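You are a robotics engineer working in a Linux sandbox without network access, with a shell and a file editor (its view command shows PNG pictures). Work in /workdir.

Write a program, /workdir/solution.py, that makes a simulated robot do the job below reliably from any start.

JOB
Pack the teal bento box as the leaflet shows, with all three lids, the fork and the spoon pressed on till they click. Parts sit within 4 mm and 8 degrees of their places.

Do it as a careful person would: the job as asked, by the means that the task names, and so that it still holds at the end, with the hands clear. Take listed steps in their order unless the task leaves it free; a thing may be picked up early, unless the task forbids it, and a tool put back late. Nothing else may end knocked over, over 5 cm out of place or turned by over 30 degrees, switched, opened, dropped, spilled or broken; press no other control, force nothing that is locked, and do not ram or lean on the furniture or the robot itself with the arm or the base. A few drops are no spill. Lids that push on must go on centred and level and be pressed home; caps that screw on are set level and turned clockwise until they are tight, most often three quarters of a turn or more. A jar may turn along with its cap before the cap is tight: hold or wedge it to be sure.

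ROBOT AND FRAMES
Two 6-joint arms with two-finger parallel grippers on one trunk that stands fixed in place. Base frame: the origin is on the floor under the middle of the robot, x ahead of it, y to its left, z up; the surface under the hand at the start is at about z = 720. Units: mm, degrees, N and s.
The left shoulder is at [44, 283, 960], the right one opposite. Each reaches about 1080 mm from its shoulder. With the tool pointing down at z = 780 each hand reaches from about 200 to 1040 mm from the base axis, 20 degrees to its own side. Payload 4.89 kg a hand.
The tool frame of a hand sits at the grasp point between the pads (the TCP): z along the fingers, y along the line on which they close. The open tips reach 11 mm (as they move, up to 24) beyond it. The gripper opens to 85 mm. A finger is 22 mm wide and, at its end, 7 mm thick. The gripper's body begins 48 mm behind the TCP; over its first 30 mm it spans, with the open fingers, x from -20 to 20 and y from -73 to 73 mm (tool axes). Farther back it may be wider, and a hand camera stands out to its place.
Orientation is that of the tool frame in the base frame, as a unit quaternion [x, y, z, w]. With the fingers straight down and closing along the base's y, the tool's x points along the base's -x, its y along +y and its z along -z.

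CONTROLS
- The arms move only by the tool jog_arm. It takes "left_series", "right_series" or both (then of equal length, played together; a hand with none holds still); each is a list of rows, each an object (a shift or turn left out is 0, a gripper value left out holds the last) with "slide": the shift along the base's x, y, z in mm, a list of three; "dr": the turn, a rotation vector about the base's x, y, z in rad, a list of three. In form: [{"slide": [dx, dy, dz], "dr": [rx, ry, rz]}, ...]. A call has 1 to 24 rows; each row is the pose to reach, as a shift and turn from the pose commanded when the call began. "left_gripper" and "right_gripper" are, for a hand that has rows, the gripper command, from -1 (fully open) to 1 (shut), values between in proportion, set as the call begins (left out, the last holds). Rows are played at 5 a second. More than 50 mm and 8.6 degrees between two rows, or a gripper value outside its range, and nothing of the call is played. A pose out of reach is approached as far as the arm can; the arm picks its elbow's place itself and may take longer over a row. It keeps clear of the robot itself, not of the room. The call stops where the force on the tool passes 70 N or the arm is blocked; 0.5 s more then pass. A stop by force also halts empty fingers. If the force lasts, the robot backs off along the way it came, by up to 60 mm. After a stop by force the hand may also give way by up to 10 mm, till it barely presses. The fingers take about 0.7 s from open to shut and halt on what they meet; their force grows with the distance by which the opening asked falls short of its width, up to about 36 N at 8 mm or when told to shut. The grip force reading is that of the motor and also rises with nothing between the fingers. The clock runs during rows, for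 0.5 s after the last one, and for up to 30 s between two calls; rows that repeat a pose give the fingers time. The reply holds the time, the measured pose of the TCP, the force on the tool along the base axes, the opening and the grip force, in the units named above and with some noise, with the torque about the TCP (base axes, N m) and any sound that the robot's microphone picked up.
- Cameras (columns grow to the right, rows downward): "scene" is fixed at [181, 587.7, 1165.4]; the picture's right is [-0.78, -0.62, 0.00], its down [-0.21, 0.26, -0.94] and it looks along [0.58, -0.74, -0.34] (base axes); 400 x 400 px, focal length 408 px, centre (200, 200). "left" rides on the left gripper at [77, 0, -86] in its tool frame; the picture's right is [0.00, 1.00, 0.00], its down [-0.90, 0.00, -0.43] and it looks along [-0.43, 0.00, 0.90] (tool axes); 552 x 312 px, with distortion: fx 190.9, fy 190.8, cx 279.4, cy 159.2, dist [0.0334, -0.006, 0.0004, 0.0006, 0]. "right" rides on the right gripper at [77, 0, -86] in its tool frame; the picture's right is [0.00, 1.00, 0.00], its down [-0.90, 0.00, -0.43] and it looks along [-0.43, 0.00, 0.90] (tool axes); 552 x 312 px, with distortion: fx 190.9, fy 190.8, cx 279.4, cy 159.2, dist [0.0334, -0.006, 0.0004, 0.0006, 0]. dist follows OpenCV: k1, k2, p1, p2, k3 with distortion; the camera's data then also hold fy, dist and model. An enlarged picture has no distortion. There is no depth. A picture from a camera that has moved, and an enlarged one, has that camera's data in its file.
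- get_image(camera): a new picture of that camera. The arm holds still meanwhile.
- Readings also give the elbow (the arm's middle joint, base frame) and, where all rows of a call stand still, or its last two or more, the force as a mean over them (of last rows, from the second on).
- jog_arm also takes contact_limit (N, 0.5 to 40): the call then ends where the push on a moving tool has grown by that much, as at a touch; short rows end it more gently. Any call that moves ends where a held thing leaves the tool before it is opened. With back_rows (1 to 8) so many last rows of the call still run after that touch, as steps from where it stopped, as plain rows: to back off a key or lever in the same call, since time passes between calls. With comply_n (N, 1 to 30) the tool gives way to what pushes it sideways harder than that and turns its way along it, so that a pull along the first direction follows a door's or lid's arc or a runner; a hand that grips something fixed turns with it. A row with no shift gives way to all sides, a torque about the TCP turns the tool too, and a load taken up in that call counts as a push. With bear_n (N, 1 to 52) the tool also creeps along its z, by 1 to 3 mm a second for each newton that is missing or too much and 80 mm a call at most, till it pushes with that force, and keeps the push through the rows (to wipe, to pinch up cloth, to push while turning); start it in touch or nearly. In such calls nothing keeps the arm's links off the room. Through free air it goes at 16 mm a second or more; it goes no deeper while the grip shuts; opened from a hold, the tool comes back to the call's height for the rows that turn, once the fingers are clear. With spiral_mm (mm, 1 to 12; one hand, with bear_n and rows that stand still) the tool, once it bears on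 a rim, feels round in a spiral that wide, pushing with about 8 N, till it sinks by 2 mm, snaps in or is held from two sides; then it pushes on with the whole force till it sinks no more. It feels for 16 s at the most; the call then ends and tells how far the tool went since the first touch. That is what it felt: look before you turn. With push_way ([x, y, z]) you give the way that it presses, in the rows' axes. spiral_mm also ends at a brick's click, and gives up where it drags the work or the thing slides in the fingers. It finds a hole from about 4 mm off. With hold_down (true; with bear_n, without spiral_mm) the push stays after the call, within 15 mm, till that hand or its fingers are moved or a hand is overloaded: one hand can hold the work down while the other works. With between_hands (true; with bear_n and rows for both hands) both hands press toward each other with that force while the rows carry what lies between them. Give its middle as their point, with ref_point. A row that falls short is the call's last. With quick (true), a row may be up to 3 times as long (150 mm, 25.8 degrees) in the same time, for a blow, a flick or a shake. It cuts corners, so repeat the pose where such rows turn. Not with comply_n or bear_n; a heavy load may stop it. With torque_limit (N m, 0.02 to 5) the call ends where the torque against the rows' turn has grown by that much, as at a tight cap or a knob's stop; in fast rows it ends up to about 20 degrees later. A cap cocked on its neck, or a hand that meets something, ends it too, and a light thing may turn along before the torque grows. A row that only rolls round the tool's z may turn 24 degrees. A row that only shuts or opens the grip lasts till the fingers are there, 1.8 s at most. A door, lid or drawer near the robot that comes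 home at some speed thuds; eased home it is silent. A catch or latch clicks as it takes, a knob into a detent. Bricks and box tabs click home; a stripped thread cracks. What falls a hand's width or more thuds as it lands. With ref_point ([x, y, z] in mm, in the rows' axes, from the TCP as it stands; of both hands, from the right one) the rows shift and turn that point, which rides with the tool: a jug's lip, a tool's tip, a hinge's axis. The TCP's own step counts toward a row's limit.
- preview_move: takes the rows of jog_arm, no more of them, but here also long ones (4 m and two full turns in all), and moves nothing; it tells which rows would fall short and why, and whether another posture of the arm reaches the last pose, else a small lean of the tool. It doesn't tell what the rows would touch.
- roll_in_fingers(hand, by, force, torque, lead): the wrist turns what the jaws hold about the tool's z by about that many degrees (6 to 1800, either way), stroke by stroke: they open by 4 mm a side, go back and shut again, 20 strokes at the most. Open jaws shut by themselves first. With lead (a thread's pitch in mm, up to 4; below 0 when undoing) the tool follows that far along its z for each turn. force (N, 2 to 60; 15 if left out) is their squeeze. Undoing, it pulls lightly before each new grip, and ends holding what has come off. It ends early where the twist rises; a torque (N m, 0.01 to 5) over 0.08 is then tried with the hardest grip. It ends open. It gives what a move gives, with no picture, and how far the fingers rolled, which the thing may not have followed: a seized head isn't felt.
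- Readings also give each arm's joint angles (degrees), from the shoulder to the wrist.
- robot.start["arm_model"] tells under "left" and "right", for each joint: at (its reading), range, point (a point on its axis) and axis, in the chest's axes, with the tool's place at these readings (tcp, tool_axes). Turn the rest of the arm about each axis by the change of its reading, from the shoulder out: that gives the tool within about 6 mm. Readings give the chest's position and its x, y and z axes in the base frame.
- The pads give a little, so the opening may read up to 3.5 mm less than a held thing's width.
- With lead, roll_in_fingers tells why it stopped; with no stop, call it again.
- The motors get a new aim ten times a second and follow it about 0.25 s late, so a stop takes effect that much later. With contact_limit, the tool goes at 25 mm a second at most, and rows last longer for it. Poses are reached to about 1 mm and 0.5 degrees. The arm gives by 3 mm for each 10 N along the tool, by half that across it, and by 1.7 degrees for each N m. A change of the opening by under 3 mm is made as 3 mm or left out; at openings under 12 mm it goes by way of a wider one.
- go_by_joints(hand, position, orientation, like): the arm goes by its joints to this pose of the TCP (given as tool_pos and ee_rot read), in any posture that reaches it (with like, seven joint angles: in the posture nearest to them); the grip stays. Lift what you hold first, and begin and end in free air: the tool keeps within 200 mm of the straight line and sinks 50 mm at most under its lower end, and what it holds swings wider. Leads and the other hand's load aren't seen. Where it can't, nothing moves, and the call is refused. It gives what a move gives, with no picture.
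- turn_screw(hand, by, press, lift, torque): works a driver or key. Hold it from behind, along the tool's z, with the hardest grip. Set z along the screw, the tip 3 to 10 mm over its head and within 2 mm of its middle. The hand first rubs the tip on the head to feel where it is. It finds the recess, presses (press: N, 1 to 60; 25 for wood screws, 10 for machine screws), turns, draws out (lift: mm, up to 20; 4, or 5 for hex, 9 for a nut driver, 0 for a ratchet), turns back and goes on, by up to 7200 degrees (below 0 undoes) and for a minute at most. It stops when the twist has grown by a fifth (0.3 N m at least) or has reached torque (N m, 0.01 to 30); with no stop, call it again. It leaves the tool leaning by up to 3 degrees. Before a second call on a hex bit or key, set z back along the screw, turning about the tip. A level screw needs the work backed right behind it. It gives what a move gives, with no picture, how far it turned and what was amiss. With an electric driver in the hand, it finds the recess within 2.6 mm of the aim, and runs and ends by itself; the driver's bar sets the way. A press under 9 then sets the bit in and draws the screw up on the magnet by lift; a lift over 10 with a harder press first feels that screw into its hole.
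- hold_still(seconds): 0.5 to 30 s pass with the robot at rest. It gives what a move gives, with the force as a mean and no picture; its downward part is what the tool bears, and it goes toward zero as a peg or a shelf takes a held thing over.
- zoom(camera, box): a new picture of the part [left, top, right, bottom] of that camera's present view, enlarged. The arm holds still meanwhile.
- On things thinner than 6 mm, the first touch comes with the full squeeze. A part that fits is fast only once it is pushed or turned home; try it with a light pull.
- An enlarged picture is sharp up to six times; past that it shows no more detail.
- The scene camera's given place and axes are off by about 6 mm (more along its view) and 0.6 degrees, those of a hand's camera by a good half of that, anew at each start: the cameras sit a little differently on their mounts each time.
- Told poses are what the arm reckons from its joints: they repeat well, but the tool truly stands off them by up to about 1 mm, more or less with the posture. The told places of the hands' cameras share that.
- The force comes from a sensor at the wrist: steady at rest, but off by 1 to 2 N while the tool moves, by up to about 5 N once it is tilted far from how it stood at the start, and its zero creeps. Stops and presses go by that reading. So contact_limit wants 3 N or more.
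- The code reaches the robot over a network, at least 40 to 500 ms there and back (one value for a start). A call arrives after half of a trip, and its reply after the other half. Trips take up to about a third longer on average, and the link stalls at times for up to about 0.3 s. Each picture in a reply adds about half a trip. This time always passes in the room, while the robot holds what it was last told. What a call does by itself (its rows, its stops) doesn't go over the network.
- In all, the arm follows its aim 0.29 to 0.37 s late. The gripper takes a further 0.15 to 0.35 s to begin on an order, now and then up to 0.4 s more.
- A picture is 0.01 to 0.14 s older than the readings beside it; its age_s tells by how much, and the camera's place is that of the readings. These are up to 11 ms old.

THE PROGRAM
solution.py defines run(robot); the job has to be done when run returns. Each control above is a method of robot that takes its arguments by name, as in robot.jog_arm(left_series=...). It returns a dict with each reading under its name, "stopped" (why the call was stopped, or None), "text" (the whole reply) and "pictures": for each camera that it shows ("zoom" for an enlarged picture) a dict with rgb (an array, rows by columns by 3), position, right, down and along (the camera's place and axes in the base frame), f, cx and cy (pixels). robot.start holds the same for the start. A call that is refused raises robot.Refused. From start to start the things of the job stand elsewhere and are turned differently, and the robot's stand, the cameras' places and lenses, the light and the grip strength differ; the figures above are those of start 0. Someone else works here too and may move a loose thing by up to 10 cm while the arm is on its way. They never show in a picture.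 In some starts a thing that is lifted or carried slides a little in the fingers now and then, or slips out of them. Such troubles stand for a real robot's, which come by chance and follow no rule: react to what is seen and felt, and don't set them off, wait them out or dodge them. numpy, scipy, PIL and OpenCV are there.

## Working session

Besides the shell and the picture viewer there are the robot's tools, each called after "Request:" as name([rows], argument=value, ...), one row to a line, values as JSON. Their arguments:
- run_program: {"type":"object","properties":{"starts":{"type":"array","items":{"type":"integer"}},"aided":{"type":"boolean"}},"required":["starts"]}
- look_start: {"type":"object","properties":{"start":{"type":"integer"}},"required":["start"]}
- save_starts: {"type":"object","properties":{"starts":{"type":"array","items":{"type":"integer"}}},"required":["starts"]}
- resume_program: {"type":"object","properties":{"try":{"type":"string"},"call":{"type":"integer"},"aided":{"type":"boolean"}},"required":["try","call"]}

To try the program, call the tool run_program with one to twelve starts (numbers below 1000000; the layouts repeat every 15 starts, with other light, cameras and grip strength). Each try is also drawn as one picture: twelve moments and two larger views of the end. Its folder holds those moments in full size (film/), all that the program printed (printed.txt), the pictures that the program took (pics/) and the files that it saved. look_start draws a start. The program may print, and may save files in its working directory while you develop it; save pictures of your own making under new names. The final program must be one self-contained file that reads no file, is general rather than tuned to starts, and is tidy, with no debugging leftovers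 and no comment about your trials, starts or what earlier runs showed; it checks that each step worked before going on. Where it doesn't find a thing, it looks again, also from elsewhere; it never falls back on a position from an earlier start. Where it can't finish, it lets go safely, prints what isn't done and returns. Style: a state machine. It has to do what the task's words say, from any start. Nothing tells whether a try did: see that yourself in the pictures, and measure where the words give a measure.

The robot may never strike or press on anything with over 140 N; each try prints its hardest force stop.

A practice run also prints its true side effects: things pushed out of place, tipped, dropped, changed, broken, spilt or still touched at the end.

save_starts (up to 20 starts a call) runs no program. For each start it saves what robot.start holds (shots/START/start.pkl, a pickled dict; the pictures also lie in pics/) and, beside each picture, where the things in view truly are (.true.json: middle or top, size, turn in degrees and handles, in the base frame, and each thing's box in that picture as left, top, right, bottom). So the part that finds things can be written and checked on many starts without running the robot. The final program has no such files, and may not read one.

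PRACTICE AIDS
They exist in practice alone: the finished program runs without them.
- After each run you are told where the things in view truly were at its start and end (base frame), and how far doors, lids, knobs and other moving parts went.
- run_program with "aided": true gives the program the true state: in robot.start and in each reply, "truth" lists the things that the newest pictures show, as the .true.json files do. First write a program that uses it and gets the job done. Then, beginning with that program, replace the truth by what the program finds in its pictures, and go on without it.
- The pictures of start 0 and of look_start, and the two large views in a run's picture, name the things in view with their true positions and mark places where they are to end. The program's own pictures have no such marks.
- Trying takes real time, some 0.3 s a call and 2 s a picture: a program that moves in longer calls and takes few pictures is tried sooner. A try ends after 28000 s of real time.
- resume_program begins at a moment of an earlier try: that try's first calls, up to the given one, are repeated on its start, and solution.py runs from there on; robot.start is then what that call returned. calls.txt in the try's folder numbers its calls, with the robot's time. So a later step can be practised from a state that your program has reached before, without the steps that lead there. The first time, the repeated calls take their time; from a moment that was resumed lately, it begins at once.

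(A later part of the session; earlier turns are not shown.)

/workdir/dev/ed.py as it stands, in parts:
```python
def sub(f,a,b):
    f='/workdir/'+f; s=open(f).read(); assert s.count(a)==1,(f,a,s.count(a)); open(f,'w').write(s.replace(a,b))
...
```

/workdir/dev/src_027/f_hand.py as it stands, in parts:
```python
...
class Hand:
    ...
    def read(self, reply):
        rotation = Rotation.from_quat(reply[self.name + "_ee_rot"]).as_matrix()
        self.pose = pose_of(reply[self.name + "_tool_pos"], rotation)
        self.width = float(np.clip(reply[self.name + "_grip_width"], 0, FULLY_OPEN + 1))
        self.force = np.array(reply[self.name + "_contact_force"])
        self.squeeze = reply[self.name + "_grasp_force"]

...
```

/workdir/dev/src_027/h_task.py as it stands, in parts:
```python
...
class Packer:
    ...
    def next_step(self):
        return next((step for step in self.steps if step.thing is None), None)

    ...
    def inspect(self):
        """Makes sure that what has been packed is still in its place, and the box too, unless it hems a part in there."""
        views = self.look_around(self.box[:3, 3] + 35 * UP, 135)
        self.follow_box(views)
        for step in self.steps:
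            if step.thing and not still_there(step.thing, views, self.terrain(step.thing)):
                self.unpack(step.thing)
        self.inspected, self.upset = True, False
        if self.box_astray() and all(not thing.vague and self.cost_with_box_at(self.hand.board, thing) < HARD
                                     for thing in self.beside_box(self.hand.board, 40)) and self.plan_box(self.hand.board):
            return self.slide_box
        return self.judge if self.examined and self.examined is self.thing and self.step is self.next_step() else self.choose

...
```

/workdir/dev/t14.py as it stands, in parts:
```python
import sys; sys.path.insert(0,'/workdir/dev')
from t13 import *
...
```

View /tmp/m.png

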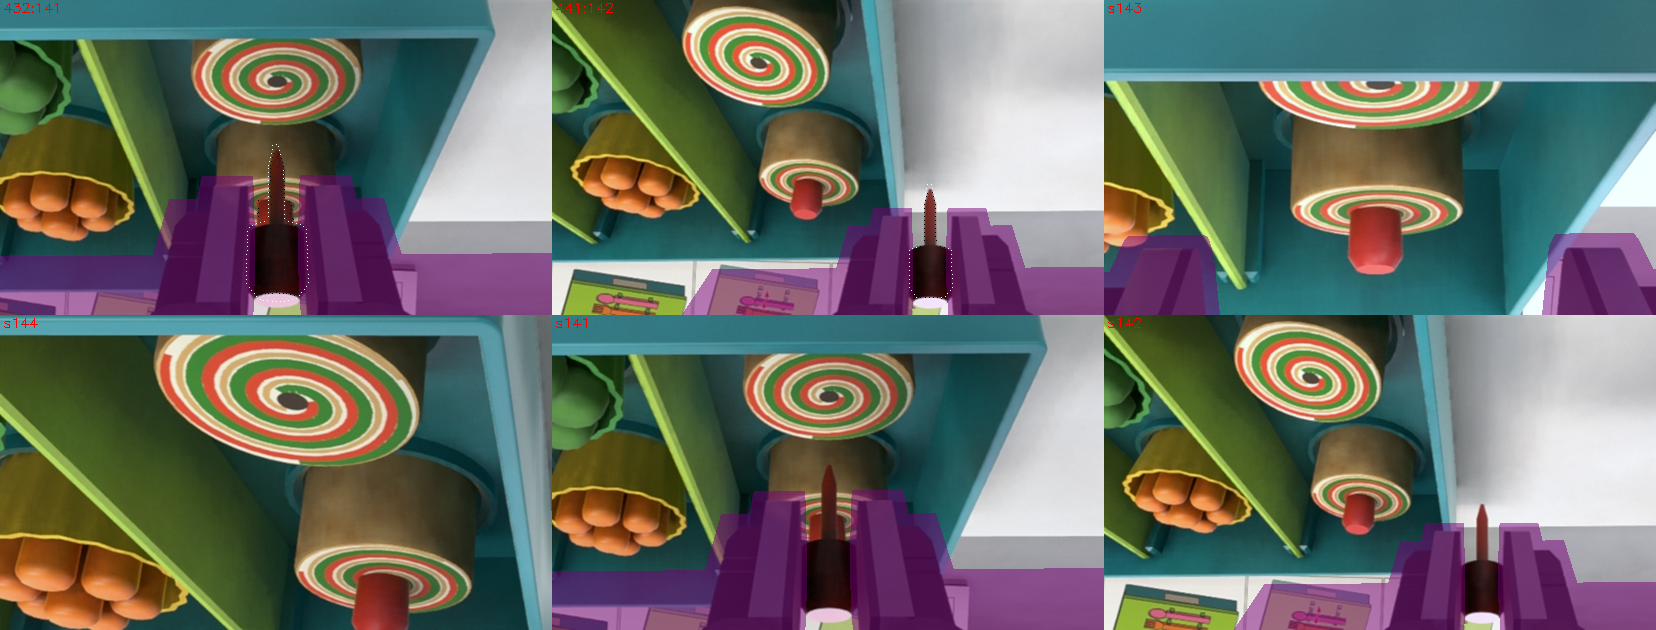

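```bash
cd /workdir && cat src/g_find.py
```

```text
# ---------------------------------------------------------------------------------------------
# Finding the box and the parts
# ---------------------------------------------------------------------------------------------

def find_box(view):
    """The box's pose from one picture, or None."""
    teal = ((view.mask("teal") > 0.5) & (view.clear > 0)).astype(np.uint8)
    count, labels, stats, _ = cv2.connectedComponentsWithStats(teal)
    for label in 1 + np.argsort(-stats[1:count, cv2.CC_STAT_AREA])[:3]:
        points = view.on_level(np.argwhere(labels == label)[:, ::-1], BOARD_Z + RIM / 2)
        middle, _, angle = cv2.minAreaRect(points[:, :2].astype(np.float32))
        starts = [shift(*middle, BOARD_Z) @ turn("z", (about + 90) % 180 - 90) for about in (angle, angle + 90)]
        best = max((fit(BOX, start, [view], (30, 30, 8, 0, 0, 10), 25) for start in starts), key=lambda one: one.match)
        if best.match > 0.55 and best.shown > 0.6:
            return shift(z=BOARD_Z - best.pose[2, 3]) @ best.pose
    return None


def calibrate(views, box):
    """Fits the camera's mount and the box's pose to pictures of the box and the hand's own pads."""
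    def errors(values):
        for view in views + pad_views:
            view.set_mount(values[:7])
        pose = nudged(box, values[7:])
        return np.concatenate([edge_errors(edges, pose, view) for edges, view in zip(on_box, views)]
                              + [edge_errors(edges, view.tool, view) for edges, view in zip(on_pads, pad_views)])

    spread = np.array([4, 4, 4, 0.01, 0.01, 0.01, 0.004, 15, 15, 0.3, 1e-6, 1e-6, 0.03])
    values, pad_views = np.zeros(13), [copy(view) for view in views]
    for reach in (12, 9, 6, 4, 3, 2, 1.5, 1.2):
        on_box, on_pads = [], []
        for view, pad_view in zip(views, pad_views):
            bodies = finger_bodies(view.width)
            for one, hiding, margin in ((view, bodies, reach / 2), (pad_view, bodies[2:], 1.0)):
                one.set_mount(values[:7])
                one.clear = np.ones_like(one.clear)
                for body in hiding:
                    one.hide(apply(one.tool, body), margin)
            on_box.append(find_edges(BOX, nudged(box, values[7:]), view, reach))
            on_pads.append(find_edges(Outline(DARK, bodies[:2], shade=1), view.tool, pad_view, reach * 0.7))
        values = solve(errors, values, spread, reach / 2)
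    seen = sum(edges["seen"] for edges in on_box + on_pads)
    return values[:7], Fit(nudged(box, values[7:]), np.sum(np.abs(errors(values)) < 0.8) / max(seen, 1), 1.0)


def plainest(*fits):
    """The first of the fits that matches about as well as any."""
    best = max(one.match for one in fits)
    return next(one for one in fits if one.match >= best - 0.05 - 0.3 * (1 - best))


def levelled(kind, pose, levels=()):
    """The pose, turned level about the thing's middle and set down on the nearest of the levels."""
    frame = resting_frame(kind, pose)[1]
    middle = apply(inverse(frame) @ pose, kind.middle)
    flat = shift(*apply(pose, kind.middle)) @ turn("z", heading(frame)) @ shift(*-middle)
    flat[2, 3] = min(levels, key=lambda level: abs(level - flat[2, 3]), default=flat[2, 3])
    return flat @ inverse(frame) @ pose


def measure(kind, pose, views, terrain, levels, reach=8.0):
    """Fits a thing near the pose: flat on one of the levels, unless it plainly lies otherwise."""
    def fit_from(start, reach, rise, tilt):
        return fit(kind.outline, start, views, (reach, reach, rise, tilt, tilt, 10), reach, terrain)

    level = fit_from(levelled(kind, pose), reach, 4, 0)
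    free = max(fit_from(level.pose, 2.4, 3, 10), fit_from(pose, 3, 3, 10), fit_from(pose, reach, reach, 10),
               key=lambda one: one.match)
    level = max(level, fit_from(levelled(kind, free.pose), 2.4, 3, 0), key=lambda one: one.match)
    possible = [one for one in (level, free) if apply(one.pose, kind.points)[:, 2].min() > min(levels) - 2.5]
    return plainest(fit_from(levelled(kind, level.pose, levels), 2.4, 0, 0), *possible)


def measure_held(kind, held, width, view, others):
    """Fits a thing between the pads, where it may have slid or even swung; poses are in the tool frame."""
    def fit_within(spread, reach):
        return fit(kind.outline, view.tool @ held @ shape, [view], spread, reach, axes=view.tool[:3, :3])

    view = without_lookalikes(view, kind, others)
    squash = min((view.width + 1.2) / width, 1) if kind.give else 1
    shape = pose_of(rotation=held[:3, :3].T @ np.diag([1, squash, 1]) @ held[:3, :3])
    shape = shift(*kind.middle) @ shape @ shift(*-kind.middle)
    slides = [fit_within((3, 0.1, 3, 0, 0, 0), reach) for reach in (6, 12)]
    slid = plainest(fit_within((0.5, 0.1, 0.2, 0, 0, 0), 2), *(one for one in slides if one.match > 0.7))
    swung = plainest(*(fit_within((size, 0.3, size, 1, 2.5 * size, 1), reach) for size, reach in ((4, 4), (6, 9), (10, 18))))
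    swing = math.degrees(np.linalg.norm(turn_between(slid.pose, swung.pose)))
    best = swung if swung.match > max(slid.match + 0.05 + 0.015 * min(swing, 16), 0.7) else slid
    return Fit(inverse(view.tool) @ best.pose @ np.linalg.inv(shape), best.match, best.shown)


def colour_share(kind, pose, views, terrain):
    """The share of the thing's visible inside that has its colours, in the view that shows most of them."""
    points = apply(pose, kind.filling)
    shares = [0.0]
    for view in views:
        pixels = view.project(points)
        seen = (view.sample(view.clear, pixels) > 0.99) & terrain.shows(points, view.eye)
        if seen.mean() > 0.3:
            shares.append(float(view.sample(view.mask(*kind.outline.colours), pixels)[seen].mean()))
    return max(shares)


def believable(kind, found, views, terrain):
    """Whether a fit's outline lies on edges; a patchy one will do if the colour is right throughout."""
    return found.match >= max(0.35, 0.78 - 0.6 * colour_share(kind, found.pose, views, terrain))


def still_there(thing, views, terrain):
    """False if the views plainly show that the thing is no longer where it was."""
    points = apply(thing.pose, thing.kind.skin)
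    if np.mean(terrain.height(points) > points[:, 2]) > 0.7:
        return True
    found = fit(thing.kind.outline, thing.pose, views, (2, 2, 0, 0, 0, 2), 3, terrain)
    return found.shown < 0.25 or (distance(found.pose, thing.pose) < 3 and believable(thing.kind, found, views, terrain))


def apart(box, other):
    """How far the box's corners lie apart in two poses."""
    return np.linalg.norm(apply(box, OPEN_BOX.points) - apply(other, OPEN_BOX.points), axis=1).max()


def measure_box(box, views):
    """The pose of the open box, if the views show that it has been pushed; else the given pose."""
    found = fit(BOX, box, views, (8, 8, 0, 0, 0, 4), 8)
    if found.match < 0.6:
        others = [fit(BOX, start, views, (8, 8, 0, 0, 0, 4), 8) for start in map(find_box, views) if start is not None]
        found = max([found] + others, key=lambda one: one.match)
    pose = max((found.pose @ turn("z", about) for about in (0, 180)), key=lambda pose: pose[:3, 0] @ box[:3, 0])
    return pose if found.match > 0.55 and apart(pose, box) > 1.5 else box


def without_lookalikes(view, kind, things):
    """The view, with the things that have the kind's colours marked as hiding what they cover."""
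    masked = copy(view)
    masked.clear = view.clear.copy()
    for thing in things:
        pixels = view.project(apply(thing.pose, thing.kind.skin))
        colour, clear = view.sample(view.mask(*kind.outline.colours), pixels), view.sample(view.clear, pixels)
        if (thing.kind is kind or colour @ clear > 0.4 * clear.sum()) and view.depth(thing.middle) > thing.kind.radius + 20:
            for body in thing.bodies():
                masked.hide(body, 1.5)
    return masked


class Likeness:
    """Rates many poses of a thing at once by how its colours fill the views around a spot."""

    WAYS = circle(1, 0, 12)[:, :2]

    def __init__(self, kind, spot, views, terrain):
        self.kind, self.corner = kind, spot[:2] - (kind.radius + 90)
        ticks = np.arange(0, 2 * kind.radius + 180, 1.5)
        cells = block(ticks + self.corner[0], ticks + self.corner[1], (0,))
        self.heights = terrain.height(cells).reshape(len(ticks), -1).astype(np.float32)
        self.sights = [sight for sight in (self.sight(view, spot) for view in views) if sight]

    def ground(self, points):
        cells = np.clip(np.round((points[..., :2] - self.corner) / 1.5).astype(int), 0, len(self.heights) - 1)
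        return self.heights[cells[..., 0], cells[..., 1]]

    def sight(self, view, spot):
        """What a view tells: the thing's blob, the distance from it, and down to what height each pixel sees."""
        scale = view.focal / view.depth(spot)
        blob = ((view.mask(*self.kind.outline.colours) > 0.5) & (view.clear > 0)).astype(np.uint8)
        blob = cv2.morphologyEx(blob, cv2.MORPH_OPEN, np.ones((3, 3)))
        _, labels, stats, middles = cv2.connectedComponentsWithStats(cv2.morphologyEx(blob, cv2.MORPH_CLOSE, np.ones((5, 5))))
        areas = stats[:, cv2.CC_STAT_AREA] / scale ** 2
        areas *= np.linalg.norm(middles - view.project(spot), axis=1) / scale < self.kind.radius + 30
        areas[0] = 0
        if areas.max() < 25:
            return None
        blob = (areas > 0.2 * areas.max())[labels]
        outside = cv2.distanceTransform((~blob & (view.clear > 0)).astype(np.uint8), cv2.DIST_L2, 3) / scale
        pixels = np.argwhere(np.ones_like(blob[::3, ::3]))[:, ::-1] * 3
        floor = np.full(len(pixels), TABLE_Z - 20, np.float32)
        for z in np.arange(self.heights.min(), min(self.heights.max(), BOARD_Z + 90), 1.5):
            floor[self.ground(view.on_level(pixels, z)) >= z - 0.1] = z
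        floor = cv2.resize(floor.reshape(blob[::3, ::3].shape), None, fx=3, fy=3, interpolation=cv2.INTER_NEAREST)
        inside = np.argwhere(blob)[:, ::-1]
        return view, scale, outside, floor, (inside @ self.WAYS.T).max(axis=0), inside.mean(axis=0)

    def middle(self):
        """The point nearest to the rays through the middles of the blobs."""
        matrix, target = 1e-4 * np.eye(3), np.zeros(3)
        for view, *_, pixel in self.sights:
            point = view.on_level(pixel, BOARD_Z + 20)[0]
            off_ray = np.eye(3) - 0.98 * np.outer(*[unit(point - view.eye)] * 2)
            matrix, target = matrix + off_ray, target + (off_ray + 1e-4 * np.eye(3) / len(self.sights)) @ point
        return np.linalg.solve(matrix, target)

    def misfit(self, poses):
        """Roughly in mm: how far the thing sticks out of the blobs, falls short of them, sinks in or floats."""
        points = self.kind.skin @ np.swapaxes(poses[:, :3, :3], 1, 2) + poses[:, None, :3, 3]
        heights = points[..., 2] - self.ground(points)
        total = np.zeros(len(poses))
        for view, scale, outside, floor, reach, _ in self.sights:
            pixels = view.project(points)
            seen = points[..., 2] > view.sample(floor, pixels) - 4
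            total += 3 * np.mean(np.where(seen, np.minimum(view.sample(outside, pixels), 12), 0.2), axis=1)
            total += np.mean(np.clip((reach - (pixels @ self.WAYS.T).max(axis=1)) / scale, 0, 12), axis=1)
        sunk, floating = np.clip(-heights - 4, 0, 6).mean(axis=1), np.clip(heights.min(axis=1) - 2, 0, 15)
        return total / len(self.sights) + 2 * sunk + 0.15 * floating

    def best_poses(self, count):
        """Lets a crowd of poses creep toward a better fit; returns the best that differ from each other."""
        def strewn(poses, mm, degrees):
            turns = Rotation.from_rotvec(random.normal(0, math.radians(degrees), (len(poses), 3))).as_matrix()
            moved = poses.copy()
            moved[:, :3, :3] = turns @ poses[:, :3, :3]
            moved[:, :3, 3] += (poses - moved)[:, :3, :3] @ self.kind.middle + random.normal(0, mm, (len(poses), 3))
            return moved

        random = np.random.default_rng(0)
        crowd = strewn(np.repeat(shift(*(self.middle() - self.kind.middle))[None], 4000, axis=0), 3, 360)
        crowd = crowd[np.argsort(self.misfit(crowd))[:60]]
        for size in np.geomspace(7, 0.4, 16):
            brood = np.stack([crowd] + [strewn(crowd, size, min(2.2 * size, 70 * size / self.kind.radius)) for _ in range(24)])
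            misfits = self.misfit(brood.reshape(-1, 4, 4)).reshape(brood.shape[:2])
            crowd = brood[misfits.argmin(axis=0), np.arange(len(crowd))]
        best = []
        for pose in crowd[np.argsort(misfits.min(axis=0))]:
            gaps = [cdist(apply(pose, self.kind.skin), apply(other, self.kind.skin)).min(axis=1).mean() for other in best]
            if len(best) < count and min(gaps, default=np.inf) > 0.14 * self.kind.radius:
                best.append(pose)
        return best


def wrong_way_up(kind, pose, views):
    """Whether the views belie a pot lid's pose: its top is plain, while its underside has a rim."""
    if kind is not POT_LID or abs(pose[2, 2]) < 0.4:
        return False
    upright = pose[2, 2] > 0
    rings = apply(pose, [circle(radius, 9.5 * upright) for radius in (21.5, 22.5, 23.5, 24.5, 25.3)])
    values = np.hstack([view.sample(view.hsv[..., 2], view.project(rings)) for view in views])
    return upright == (np.median(np.ptp(values, axis=0) / (values.max(axis=0) + 0.01)) > 0.15)


def search_pose(kind, spot, views, terrain, levels, hints=()):
    """The fit of a thing that lies at one of the hinted poses, or else anyhow near the spot; or None."""
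    likeness = Likeness(kind, spot, views, terrain)
    if not likeness.sights:
        return None
    hinted = [measure(kind, hint, views, terrain, [hint[2, 3]], 4.0) for hint in hints]
    hinted = [one for one in hinted if one.match > 0.4 and colour_share(kind, one.pose, views, terrain) > 0.8]
    flips = [UPRIGHT, OVERTURNED] + [turn("z", 180), turn("y", 180)] * (kind is BIG_LID)
    starts = [kind.turned(pose, flip) for pose in likeness.best_poses(4) for flip in flips
              if not (kind.reversible or kind is BIG_LID) or (pose @ flip)[2, 2] >= 0]
    fits = [measure(kind, start, views, terrain, levels, 4.0) for start in starts]
    misfits = likeness.misfit(np.array([one.pose for one in fits]))
    scores = [one.match for one in hinted] + [one.match - misfit / 8 + 0.02 * one.pose[2, 2] for one, misfit in zip(fits, misfits)]
    scores -= 0.6 * np.array([wrong_way_up(kind, one.pose, views) for one in hinted + fits])
    return (hinted + fits)[np.argmax(scores)] if max(scores) > 0.15 else None


CELL = 2.0


def footprint(bodies, shape, origin):
    """The cells that the bodies cover, seen from above, in a map that begins at `origin`."""
    cells = np.zeros(shape, np.uint8)
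    for body in bodies:
        corners = np.round(16 * (body[:, :2] - origin)[:, ::-1] / CELL).astype(np.int32)
        cv2.fillConvexPoly(cells, cv2.convexHull(corners), 1, shift=4)
    return cells


def widened(cells, margin):
    return cv2.dilate(cells, np.ones((2 * margin + 1,) * 2, np.uint8))


@cache
def stencils(kind):
    """The poses in which a thing is laid out about the origin, each with a filter that answers to it."""
    half = math.ceil(kind.radius / CELL) + 5
    found = []
    for about in range(0, 360, 15) if kind is PICK else range(0, min(360 // len(kind.turns), 180), 6):
        pose = turn("z", about) @ kind.rests[0].pose
        inside = footprint([apply(pose, body) for body in kind.outline.bodies], (2 * half + 1,) * 2, -half * CELL)
        ring = widened(inside, 4) - inside
        found.append((pose, (inside / inside.sum() - 0.6 * ring / ring.sum()).astype(np.float32)))
    return found


class TableMap:
    """The table seen from above, put together from several views."""

    def __init__(self, views, board, box, things):
        self.views, self.board, self.things = views, board, list(things)
        self.terrain = Terrain(board, box, things)
        xs, ys = np.arange(-280, 260, CELL), np.arange(-480, 480, CELL)
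        cells = block(xs, ys, (0,)).reshape(len(xs), len(ys), 3)
        self.origin = cells[0, 0, :2].copy()
        self.leaflet = (cells[..., 0] > 185) & (np.abs(cells[..., 1]) < 250)
        self.ground = apply(board, cells)
        heights = self.terrain.height(self.ground).astype(np.float32)
        self.ground[..., 2] = cv2.medianBlur(cv2.morphologyEx(heights, cv2.MORPH_OPEN, np.ones((8, 8))), 3)

    def count(self, kind):
        return sum(thing.kind is kind for thing in self.things)

    def cells_of(self, bodies):
        return footprint([apply(inverse(self.board), body) for body in bodies], self.leaflet.shape, self.origin)

    def colour(self, views, colours, height):
        """How much of the colours lies at that height over each cell, known things and the leaflet aside."""
        total, weight = 0.0, 0.01
        for view in views:
            pixels = view.project(self.ground + height * UP)
            clear = view.sample(view.clear, pixels)
            total, weight = total + clear * view.sample(view.mask(*colours), pixels), weight + clear
        colour = total / weight * ~self.leaflet
        for thing in self.things:
            cells = self.cells_of(thing.bodies())
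            if np.sum(colour * cells) > 0.2 * cells.sum():
                colour *= 1 - widened(cells, 2)
        return colour

    def likely_poses(self, kind, count):
        poses, filters = zip(*stencils(kind))
        colour = self.colour(self.views, kind.colours, apply(poses[0], kind.outline.bodies[0])[:, 2].mean())
        scores = np.array([cv2.filter2D(colour, -1, one, borderType=cv2.BORDER_CONSTANT) for one in filters])
        best, found = scores.max(axis=0), []
        while len(found) < count and best.max() > 0.15:
            cell = np.unravel_index(np.argmax(best), best.shape)
            rest = poses[np.argmax(scores[:, cell[0], cell[1]])]
            found.append(pose_of(self.ground[cell], self.board[:3, :3]) @ rest)
            best[widened(self.cells_of([apply(found[-1], kind.points)]), 6) > 0] = 0
        return found

    def confirm(self, kind, pose):
        """The best fit of a thing at the pose, either way round; None unless outline and colour agree."""
        views = [view for view in self.views
                 if view.sample(view.clear, view.project(apply(pose, kind.filling))).mean() > 0.3]
        if not views:
            return None
        middle = shift(*apply(pose, kind.middle))
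        lopsided = len(kind.turns) == 1 or kind is PICK
        starts = [middle @ turn("z", about) @ inverse(middle) @ pose for about in (0, 180)[:1 + lopsided]]
        best = max((fit(kind.outline, start, views, (8, 8, 5, 6, 6, 8), 8, self.terrain) for start in starts),
                   key=lambda one: one.match)
        return best if best.match > 0.45 and colour_share(kind, best.pose, views, self.terrain) > 0.65 else None

    def find(self, kind, count):
        """Adds up to `count` things of the kind, lying as they are laid out, to the known things."""
        fits = [self.confirm(kind, pose) for pose in self.likely_poses(kind, count + 2)]
        for one in sorted(filter(None, fits), key=lambda one: -one.match):
            thing = Thing(kind, one.pose)
            if count and all(np.linalg.norm(thing.middle - other.middle) > 12 for other in self.things):
                self.things.append(thing)
                count -= 1

    def guess(self, kind, blanks):
        """Adds a vague thing where most of the kind's colour is left, away from the spots that proved blank.

        Tells whether there is such a place.
        """
        views, guesses = [without_lookalikes(view, kind, self.things) for view in self.views], []
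        for height in (3, 15, 30):
            colour = self.colour(views, kind.outline.colours, height)
            colour = cv2.GaussianBlur(colour, (0, 0), min(kind.radius / 3, 12) / CELL)
            for blank in blanks:
                colour *= np.linalg.norm(self.ground - blank, axis=2) > 35
            cell = np.unravel_index(np.argmax(colour), colour.shape)
            guesses.append((colour[cell], self.ground[cell] + height * UP))
        share, spot = max(guesses, key=lambda guess: guess[0])
        if share > 0.04:
            self.things.append(Thing(kind, shift(*(spot - kind.middle)), vague=True))
        return share > 0.04
```

```bash
cd /workdir && python - <<'E'
import glob,re
import numpy as np
n=0
for f in sorted(glob.glob('runs/02[3-7]_start*/log.txt')):
    L=open(f).read().split('\n'); step=''
    for i,l in enumerate(L):
        if '=====' in l: step=l.split('=====')[1].split(' try')[0]+(' S' if 'staged' in l else '')
        if 'measure_held' in l:
            n+=1
            m=re.search(r' m (.*) sh (\S+) .* d \[(.*)\] rot \[(.*)\]',l); d=np.array(m[3].split(),float); r=np.array(m[4].split(),float)
            best=int(re.search(r'\*(\d+)',m[1])[1])
            if best>50 and (np.linalg.norm(d)>2.2 or np.linalg.norm(r)>3):
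                nxt=next((x for x in L[i+1:] if '!!' in x or 'judged' in x),'')
                print(f.split('/')[1].replace('start',''),l.split()[0],step,m[1],m[2],d,r,'|',re.sub(r'.*(judged|Blocked)','',nxt)[:45])
print(n)
E
```

```text
023_22 299  back wrap 61 *100 100 100 100 0.64 [ 0.1  0.2 -2.4] [-0.  0.  0.] |  wrap [ 0.9 -0.   0. ] True -> choose
023_22 394  front wrap's pick 35 68 72 *88 35 0.31 [2.1 0.1 2.1] [  1.7 -27.8   0. ] |  pick [ 1. -0.  0.] True -> choose
023_23 96  pepper pot 28 48 *80 81 80 0.66 [-3.9  5.1 -3.7] [6.4 6.3 0. ] |  pepper pot [1. 0. 0.] True -> choose
023_23 116  tofu pot 45 46 62 *84 63 0.68 [-1.8 -2.6 -1.6] [-5.3  3.3  0. ] |  tofu pot [ 0.9 -0.   0. ] True -> choose
023_23 137  pepper pot's lid 9 *100 99 99 100 0.65 [0.2 0.2 5.8] [ 0.  0. -0.] |  pot lid [0.6 1.5 0. ] False -> press
023_25 57  right divider 86 86 *95 95 97 0.45 [-2.8  0.3  0.3] [ 0.1 -6.1 -0.2] | ('the divider did not enter its seat')
023_25 84  right divider 94 *97 97 100 94 0.44 [ 3.  -0.  -0.9] [ 0. -0.  0.] | ('the divider did not enter its seat')
023_25 102  right divider 92 92 *95 97 98 0.43 [2.7 0.1 0.8] [ 0.1 -0.6  0. ] | ('the divider did not enter its seat')
023_26 210  tofu pot's lid 54 *93 92 92 92 0.68 [-0.2  0.3  2.6] [ 0. -0. -0.] |  pot lid [0.2 1.8 0. ] False -> press
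023_26 362  front wrap's pick 49 60 70 77 *87 0.45 [ 1.7 -0.   0.5] [  0.3 -16.3   0.1] |  pick [ 1.7 -0.   0. ] True -> choose
023_27 161  tofu pot's lid 72 85 *97 97 97 0.70 [ 0.1 -0.1  2.2] [-1.7 -1.5 -0. ] |  pot lid [0.8 2.  0. ] False -> press
023_27 225  back wrap 83 82 82 81 *92 0.59 [ 0.3 -0.5  4.7] [-17.3 -15.4  -0.1] | ('the wrap met something on its way down')
023_27 255  back wrap 56 79 *87 90 87 0.59 [ 1.1 -1.2 -2.1] [-2.6 -1.8 -0. ] | ('the wrap met something on its way down')
023_29 161  tofu pot's lid 44 *92 91 90 90 0.68 [-0.2  0.3  3.5] [-0. -0.  0.] | ('the pot lid did not enter its seat')
023_33 135  pepper pot's lid 61 *96 96 96 96 0.68 [ 0.4 -0.4  2.2] [ 0. -0. -0.] |  pot lid [0.2 1.8 0. ] False -> press
023_33 386  ice pack 80 *89 95 95 95 0.76 [-0.   2.3 -1. ] [-0. -0.  0.] |  ice pack [1.7 0.  0.1] True -> choose
023_34 86  left divider 91 92 91 *98 98 0.37 [ 4.2 -0.2  0.6] [-0.5  0.  -0.2] |  divider [ 3.2 -0.   0.1] True -> choose
023_35 138  tofu pot S 33 *52 55 49 55 0.69 [ 2.1 -0.5 -2.1] [0. 0. 0.] |  tofu pot [321.8  -4.    0. ] False -> choose
023_35 356  front wrap's pick 41 54 61 *75 75 0.52 [1.5 0.2 0.4] [ -0.7 -12.8   0. ] |  pick [ 1.4 -0.   0. ] True -> choose
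024_167 261  back wrap's pick 85 87 49 *95 95 95 0.40 [ 1.3 -0.   2.8] [0.  1.4 0. ] | ('the pick has slid too far in the fingers')
024_167 439  big lid *100 100 1 34 100 100 0.33 [ -0.   -0.1 -12.2] [ 0.  0. -0.] |  big lid [ 0.1 -0.   0.1] False -> press
024_39 80  left divider *100 100 100 100 100 98 0.44 [ 1.   0.  -2.1] [-0. -0. -0.] |  divider [1.3 0.  0.1] True -> choose
024_39 453  big lid *97 97 26 98 98 98 0.32 [-0.1  0.1 -2.9] [ 0.  0. -0.] |  big lid [ 1.  -0.   0.1] False -> press
024_40 266  back wrap's pick *100 100 56 100 100 6 0.42 [1.1 0.2 2. ] [-0. -0.  0.] |  pick [1. 0. 0.] True -> choose
024_41 180  tofu pot's lid 92 93 88 *100 100 100 0.21 [1.5 1.7 0.6] [-2.4  2.3 -0. ] |  pot lid [0.7 2.  0. ] False -> press
024_54 153  pepper pot's lid *95 94 65 98 98 99 0.41 [-1.  -1.1  1.8] [0. 0. 0.] |  pot lid [0.5 1.4 0. ] False -> press
025_202 704  front wrap *96 96 78 99 99 99 0.60 [ 1.1  0.5 -2. ] [-0.  0.  0.] |  wrap  False -> choose
025_202 763  front wrap *81 81 9 90 93 68 0.65 [-0.1 -0.  -7.2] [0. 0. 0.] |  wrap  False -> choose
025_204 715  back wrap S *100 100 34 100 100 100 0.53 [-1.   0.3 -2.4] [ 0. -0.  0.] |  pick  False -> choose
025_204 757  back wrap's pick S *100 100 75 100 100 100 0.55 [ 0.1 -0.   2.4] [ 0. -0. -0.] |  pick [230.8 -19.4  90. ] False -> choose
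025_206 603  front wrap's pick 80 76 76 82 79 *92 0.54 [ 3.5  0.3 -3. ] [-0.2  0.7  0. ] |  pick [ 1.7 -0.   0. ] True -> choose
025_206 648  ice pack 90 92 25 *100 100 100 0.58 [-0.   0.3 -3.4] [-1.  -0.1  0.1] |  ice pack [0.8 0.  0.1] True -> choose
025_207 220  pepper pot's lid 66 66 30 *94 96 96 0.41 [1.6 1.1 1.5] [-0.8 -1.6 -0. ] |  pot lid [0.5 1.8 0. ] False -> press
025_211 193  left divider *93 93 76 94 93 93 0.53 [ 1.2 -0.4 -1.9] [ 0.  0. -0.] |  wrap  False -> choose
026_201 268  carrot cup S 79 82 79 *100 100 100 0.46 [0.9 0.7 1.7] [ 3.8 -4.8  0.1] |  carrot cup [426.2  -4.    0. ] False -> choo
026_203 403  tofu pot's lid *94 94 84 92 93 93 0.35 [-0.1  0.   2.7] [-0.  0.  0.] |  pot lid [0.6 2.3 0. ] False -> press
026_203 532  front wrap *98 98 83 100 100 100 0.37 [ 0.9 -1.1 -1.9] [-0.  0. -0.] |  wrap [ 0.6 -0.   0. ] True -> choose
026_205 188  pepper pot S 43 43 11 *80 81 81 0.93 [ 0.1  0.2 -4.2] [7.  6.8 2.4] |  pepper pot [187.5   4.2  82.8] False -> choo
026_207 406  front wrap 91 91 84 *97 97 97 0.60 [ 0.  -0.1 -0.7] [-3.3  3.1 -0. ] |  wrap [0.4 1.1 0. ] True -> choose
026_208 352  front wrap *94 94 94 94 96 94 0.35 [ 0.9 -1.1 -2.1] [0. 0. 0.] |  wrap [ 0.6 -0.   0. ] True -> choose
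026_208 452  back wrap's pick *98 98 59 100 100 100 0.53 [ 0.1 -0.   2.7] [ 0. -0. -0.] |  pick [1.9 2.  0. ] True -> choose
026_210 573  pepper pot's lid *98 98 87 95 95 97 0.36 [0.4 0.4 2.4] [ 0.  0. -0.] | ('the pot lid did not enter its seat')
026_211 537  carrot cup S 75 74 40 *84 85 85 0.57 [1.8 0.8 2.9] [ 0.2 -0.5 -0. ] |  carrot cup [327.9  -4.    0. ] False -> choo
026_211 922  spoon *91 91 69 95 95 95 0.56 [ 0.1 -1.8  2.3] [-0.  0.  0.] |  spoon [0.1 2.3 0.2] False -> press
027_204 446  back wrap *100 100 9 100 100 100 0.54 [-0.1  0.1 -6.4] [ 0.  0. -0.] |  wrap [0.4 0.  0. ] True -> choose
027_204 581  back wrap's pick S *82 81 32 86 86 86 0.68 [ 2.6 -0.3 -6. ] [-0.  0. -0.] |  wrap  False -> choose
027_205 209  pepper pot *99 99 46 99 100 100 0.62 [-0.6  0.6  3.1] [ 0. -0.  0.] |  pepper pot [ 0.7 -0.   0. ] True -> choose
027_205 370  pepper pot's lid S *95 95 80 97 97 97 0.78 [1.3 1.3 2.5] [-0. -0. -0.] |  pot lid [303.8 -26.    0. ] False -> choose
027_205 412  tofu pot's lid *99 99 54 93 92 93 0.23 [1.7 1.9 0.3] [ 0. -0. -0.] |  pot lid [1.3 1.9 0. ] False -> press
027_206 457  front wrap's pick 74 74 62 80 80 *95 0.58 [ 6.4  0.2 -3.9] [-0.2  9.7  0.1] | 
027_209 238  tofu pot *83 84 65 51 60 57 0.55 [-2.  -2.5 -1.1] [ 0. -0.  0.] |  tofu pot [2.4 0.  0. ] True -> choose
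027_216 175  tofu pot 59 58 43 77 *87 82 0.60 [ 1.4 -2.3  6. ] [-9.6 -8.8  0. ] |  tofu pot [1.1 0.  0. ] True -> choose
027_216 239  tofu pot's lid *90 92 19 88 94 92 0.15 [1.6 1.9 2.1] [ 0. -0.  0.] |  pot lid [0.6 2.1 0. ] False -> press
027_216 545  back wrap's pick *85 85 38 82 85 85 0.41 [1.9 0.1 3.4] [ 0.  0. -0.] |  pick [0.6 1.7 0. ] True -> choose
027_216 674  front wrap's pick 54 53 30 *81 79 8 0.34 [-1.4  0.3 -3.6] [-0.4 -3.2  0. ] |  pick [0.9 0.  0. ] True -> choose
1008
```

```bash
cd /workdir
python - <<'E'
import sys; sys.path.insert(0,'/workdir/dev')
from ed import *
sub('/workdir/src/h_task.py',"""        return self.judge if self.examined and self.examined is self.thing and self.step is self.next_step() else self.choose""",
"""        pending = self.step and self.step is self.next_step() and self.examined and self.examined is self.thing
        return self.judge if pending else self.choose""")
E
python dev/t14.py 027_start202:-1 027_start207:-1 027_start212:1 027_start210:-1 027_start204:-1 027_start209:-1 027_start207:0 2>&1 | cut -c1-200; cat src/b_robot.py
```

```text
027_start202:-1 left divider [904.95 -17.14 729.06] taking inf [('divider', array([ 897., -192.,  751.]))]
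027_start207:-1 right divider [796.69  54.03 738.59] taking inf [('divider', array([820., 367., 749.]))]
027_start212:1 left divider [805.06 124.96 730.56] taking inf [('divider', array([823., -68., 751.]))]
027_start210:-1 pepper pot's lid [ 748.44 -171.27  744.19] taking inf [('pot lid', array([855.,  31., 734.]))]
027_start204:-1 back wrap [928.75  74.19 739.14] taking inf [('pick', array([691., 143., 736.]))]
027_start209:-1 front wrap's pick [945.61  34.7  726.5 ] taking inf [('pick', array([833., 100., 755.]))]
027_start207:0 right divider [796.23  18.64 752.23] taking 1.392841616968301 [('divider', array([820., 367., 749.]))]


# ---------------------------------------------------------------------------------------------
# The robot's build
# ---------------------------------------------------------------------------------------------

SHOULDER = np.array([60.0, 420.0, 960.0])
ARM_LENGTH, WRIST_OFFSET, WRIST_LINK, TOOL_LENGTH = 817.0, 134.0, 100.0, 241.7
ROLL_LIMIT = 166.0
FULLY_OPEN = 85.0
DOWN = turn("y", 180)
CAMERA = shift(77, 0, -86) @ turn("z", 90) @ turn("x", -25.5)


def wrist_of(side, positions, axes):
    """The wrist's middle, its link's direction, its sideways direction and the reach to spare."""
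    shoulder = SHOULDER * (1, side, 1)
    wrist = positions - TOOL_LENGTH * axes
    x, y, _ = np.moveaxis(wrist - shoulder, -1, 0)
    swing = np.arctan2(y, x) + side * np.arcsin(np.minimum(WRIST_OFFSET / np.hypot(x, y), 1))
    across = side * np.stack([-np.sin(swing), np.cos(swing), 0 * swing], axis=-1)
    link = side * unit(np.cross(axes, across))
    span = np.linalg.norm(wrist - WRIST_LINK * link + WRIST_OFFSET * across - shoulder, axis=-1)
    return wrist, link, across, ARM_LENGTH - span


def spare_reach(side, poses):
    return wrist_of(side, poses[..., :3, 3], poses[..., :3, 2])[3]


def roll_of(side, poses):
    """The angle of the last joint."""
    link = wrist_of(side, poses[..., :3, 3], poses[..., :3, 2])[1]
    back = -poses[..., :3, 0]
    return np.degrees(np.arctan2(np.sum(back * np.cross(link, poses[..., :3, 2]), -1), np.sum(back * link, -1)))


def with_roll(side, position, axis, roll):
    link = wrist_of(side, position, axis)[1]
    x = -link * math.cos(math.radians(roll)) - np.cross(link, axis) * math.sin(math.radians(roll))
    return pose_of(position, np.column_stack([x, np.cross(axis, x), axis]))


def straight_path(side, start, end, step=40.0):
    """Rows along a straight line; the last joint turns the way that its range allows."""
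    rolls = roll_of(side, start), roll_of(side, end)
    length = distance(start, end)
    angle = angle_between(start[:3, 2], end[:3, 2]) + abs(rolls[1] - rolls[0]) + length / 8
    count = max(1, math.ceil(length / step), math.ceil(angle / 8))
    rows = []
    for share in np.arange(1, count + 1) / count:
        mixed = start + share * (end - start)
        rows.append(with_roll(side, mixed[:3, 3], unit(mixed[:3, 2]), rolls[0] + share * (rolls[1] - rolls[0])))
    return rows


def jaw_opening(width):
    """The nearest opening that the jaws set exactly."""
    return min(max(width, 14.0), FULLY_OPEN) if width else 0.0


def tip_of(width):
    """How far the fingertips reach beyond the TCP at this opening."""
    return 23.8 - 53.5 * (1 - math.sqrt(1 - ((width / 2 - 5) / 57.15) ** 2))


def pad_face(width):
    """The outline (x, z) of a pad, as it is seen."""
    arc = np.linspace(0, math.pi / 2, 5)
    corner = np.column_stack([6.4 + 4.6 * np.cos(arc), tip_of(width) - 4.6 + 4.6 * np.sin(arc)])
    half = np.vstack([[11, tip_of(width) - 37.5], corner])
    return np.vstack([half, half[::-1] * (-1, 1)])


def finger_bodies(width):
    """The two pads, then their backings, then the knuckles."""
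    tip, inner = tip_of(width), width / 2 + 0.2
    pad = np.array([(x, y, z) for x, z in pad_face(width) for y in (inner, inner + 6.7)])
    backing = block((-7.5, 7.5), (inner + 6.7, inner + 13), (tip - 45, tip - 6.5))
    knuckle = block((-19, 19), (inner, inner + 32), (tip - 65, tip - 40))
    return [body * (1, side, 1) for body in (pad, backing, knuckle) for side in (1, -1)]


@cache
def gripper_balls(width):
    """Balls (x, y, z, radius) that make up the gripper and its camera, in the tool frame."""
    tip, inner = tip_of(width), width / 2 + 0.2
    layers = (inner, inner + 3.3, inner + 6.7)
    pad = np.vstack([block((-11, 11), layers, np.linspace(tip - 37, tip, 10)), block(np.linspace(-8, 8, 6), layers, (tip,))])
    backing = np.vstack([block((-7.5, 7.5), (inner + 13,), np.arange(tip - 42, tip - 7, 4)),
                         block(np.linspace(-7.5, 7.5, 6), (inner + 10, inner + 13), (tip - 6.5,))])
    knuckle = np.vstack([block(np.linspace(-14, 14, 5), (inner + 7.5,), (tip - 44.5, tip - 54)),
                         block((-8, 0, 8), (inner + 17,), (tip - 48,)), block((-9, 0, 9), (inner + 26.5,), (tip - 50, tip - 59))])
    groups = [(np.vstack([pad, backing]) * (1, side, 1), 0) for side in (1, -1)]
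    groups += [(knuckle * (1, side, 1), 5.6) for side in (1, -1)]
    linkage = shell((-11, 11), (-52 - width / 8.5, 52 + width / 8.5), (-72, -58), 16)
    groups += [(linkage, 11), (shell((-49, -40), (-16, 16), (-117, -95), 16), 11),
               (shell((70, 90), (-14, 14), (-112, -95), 15), 12), (block((0,), (0,), range(-220, -120, 19)), 44)]
    return np.vstack([np.insert(points, 3, radius, axis=1) for points, radius in groups])


def robot_balls(side, poses, width):
    """The balls of the gripper and the wrist in the base frame, for each of many tool poses."""
    balls = np.repeat(gripper_balls(round(width, 1))[None], len(poses), axis=0)
    balls[..., :3] = balls[..., :3] @ np.swapaxes(poses[:, :3, :3], 1, 2) + poses[:, None, :3, 3]
    wrist, link, across, _ = wrist_of(side, poses[:, :3, 3], poses[:, :3, 2])
    joints = [wrist + 20 * link] + [wrist - WRIST_LINK * link + out * across for out in (0, 70, 140)]
    return np.concatenate([balls, np.insert(np.stack(joints, axis=1), 3, 58, axis=2)], axis=1)Traceback (most recent call last):
  File "<stdin>", line 3, in <module>
  File "/workdir/dev/ed.py", line 2, in sub
    f='/workdir/'+f; s=open(f).read(); assert s.count(a)==1,(f,a,s.count(a)); open(f,'w').write(s.replace(a,b))
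                       ~~~~^^^
FileNotFoundError: [Errno 2] No such file or directory: '/workdir//workdir/src/h_task.py'
```

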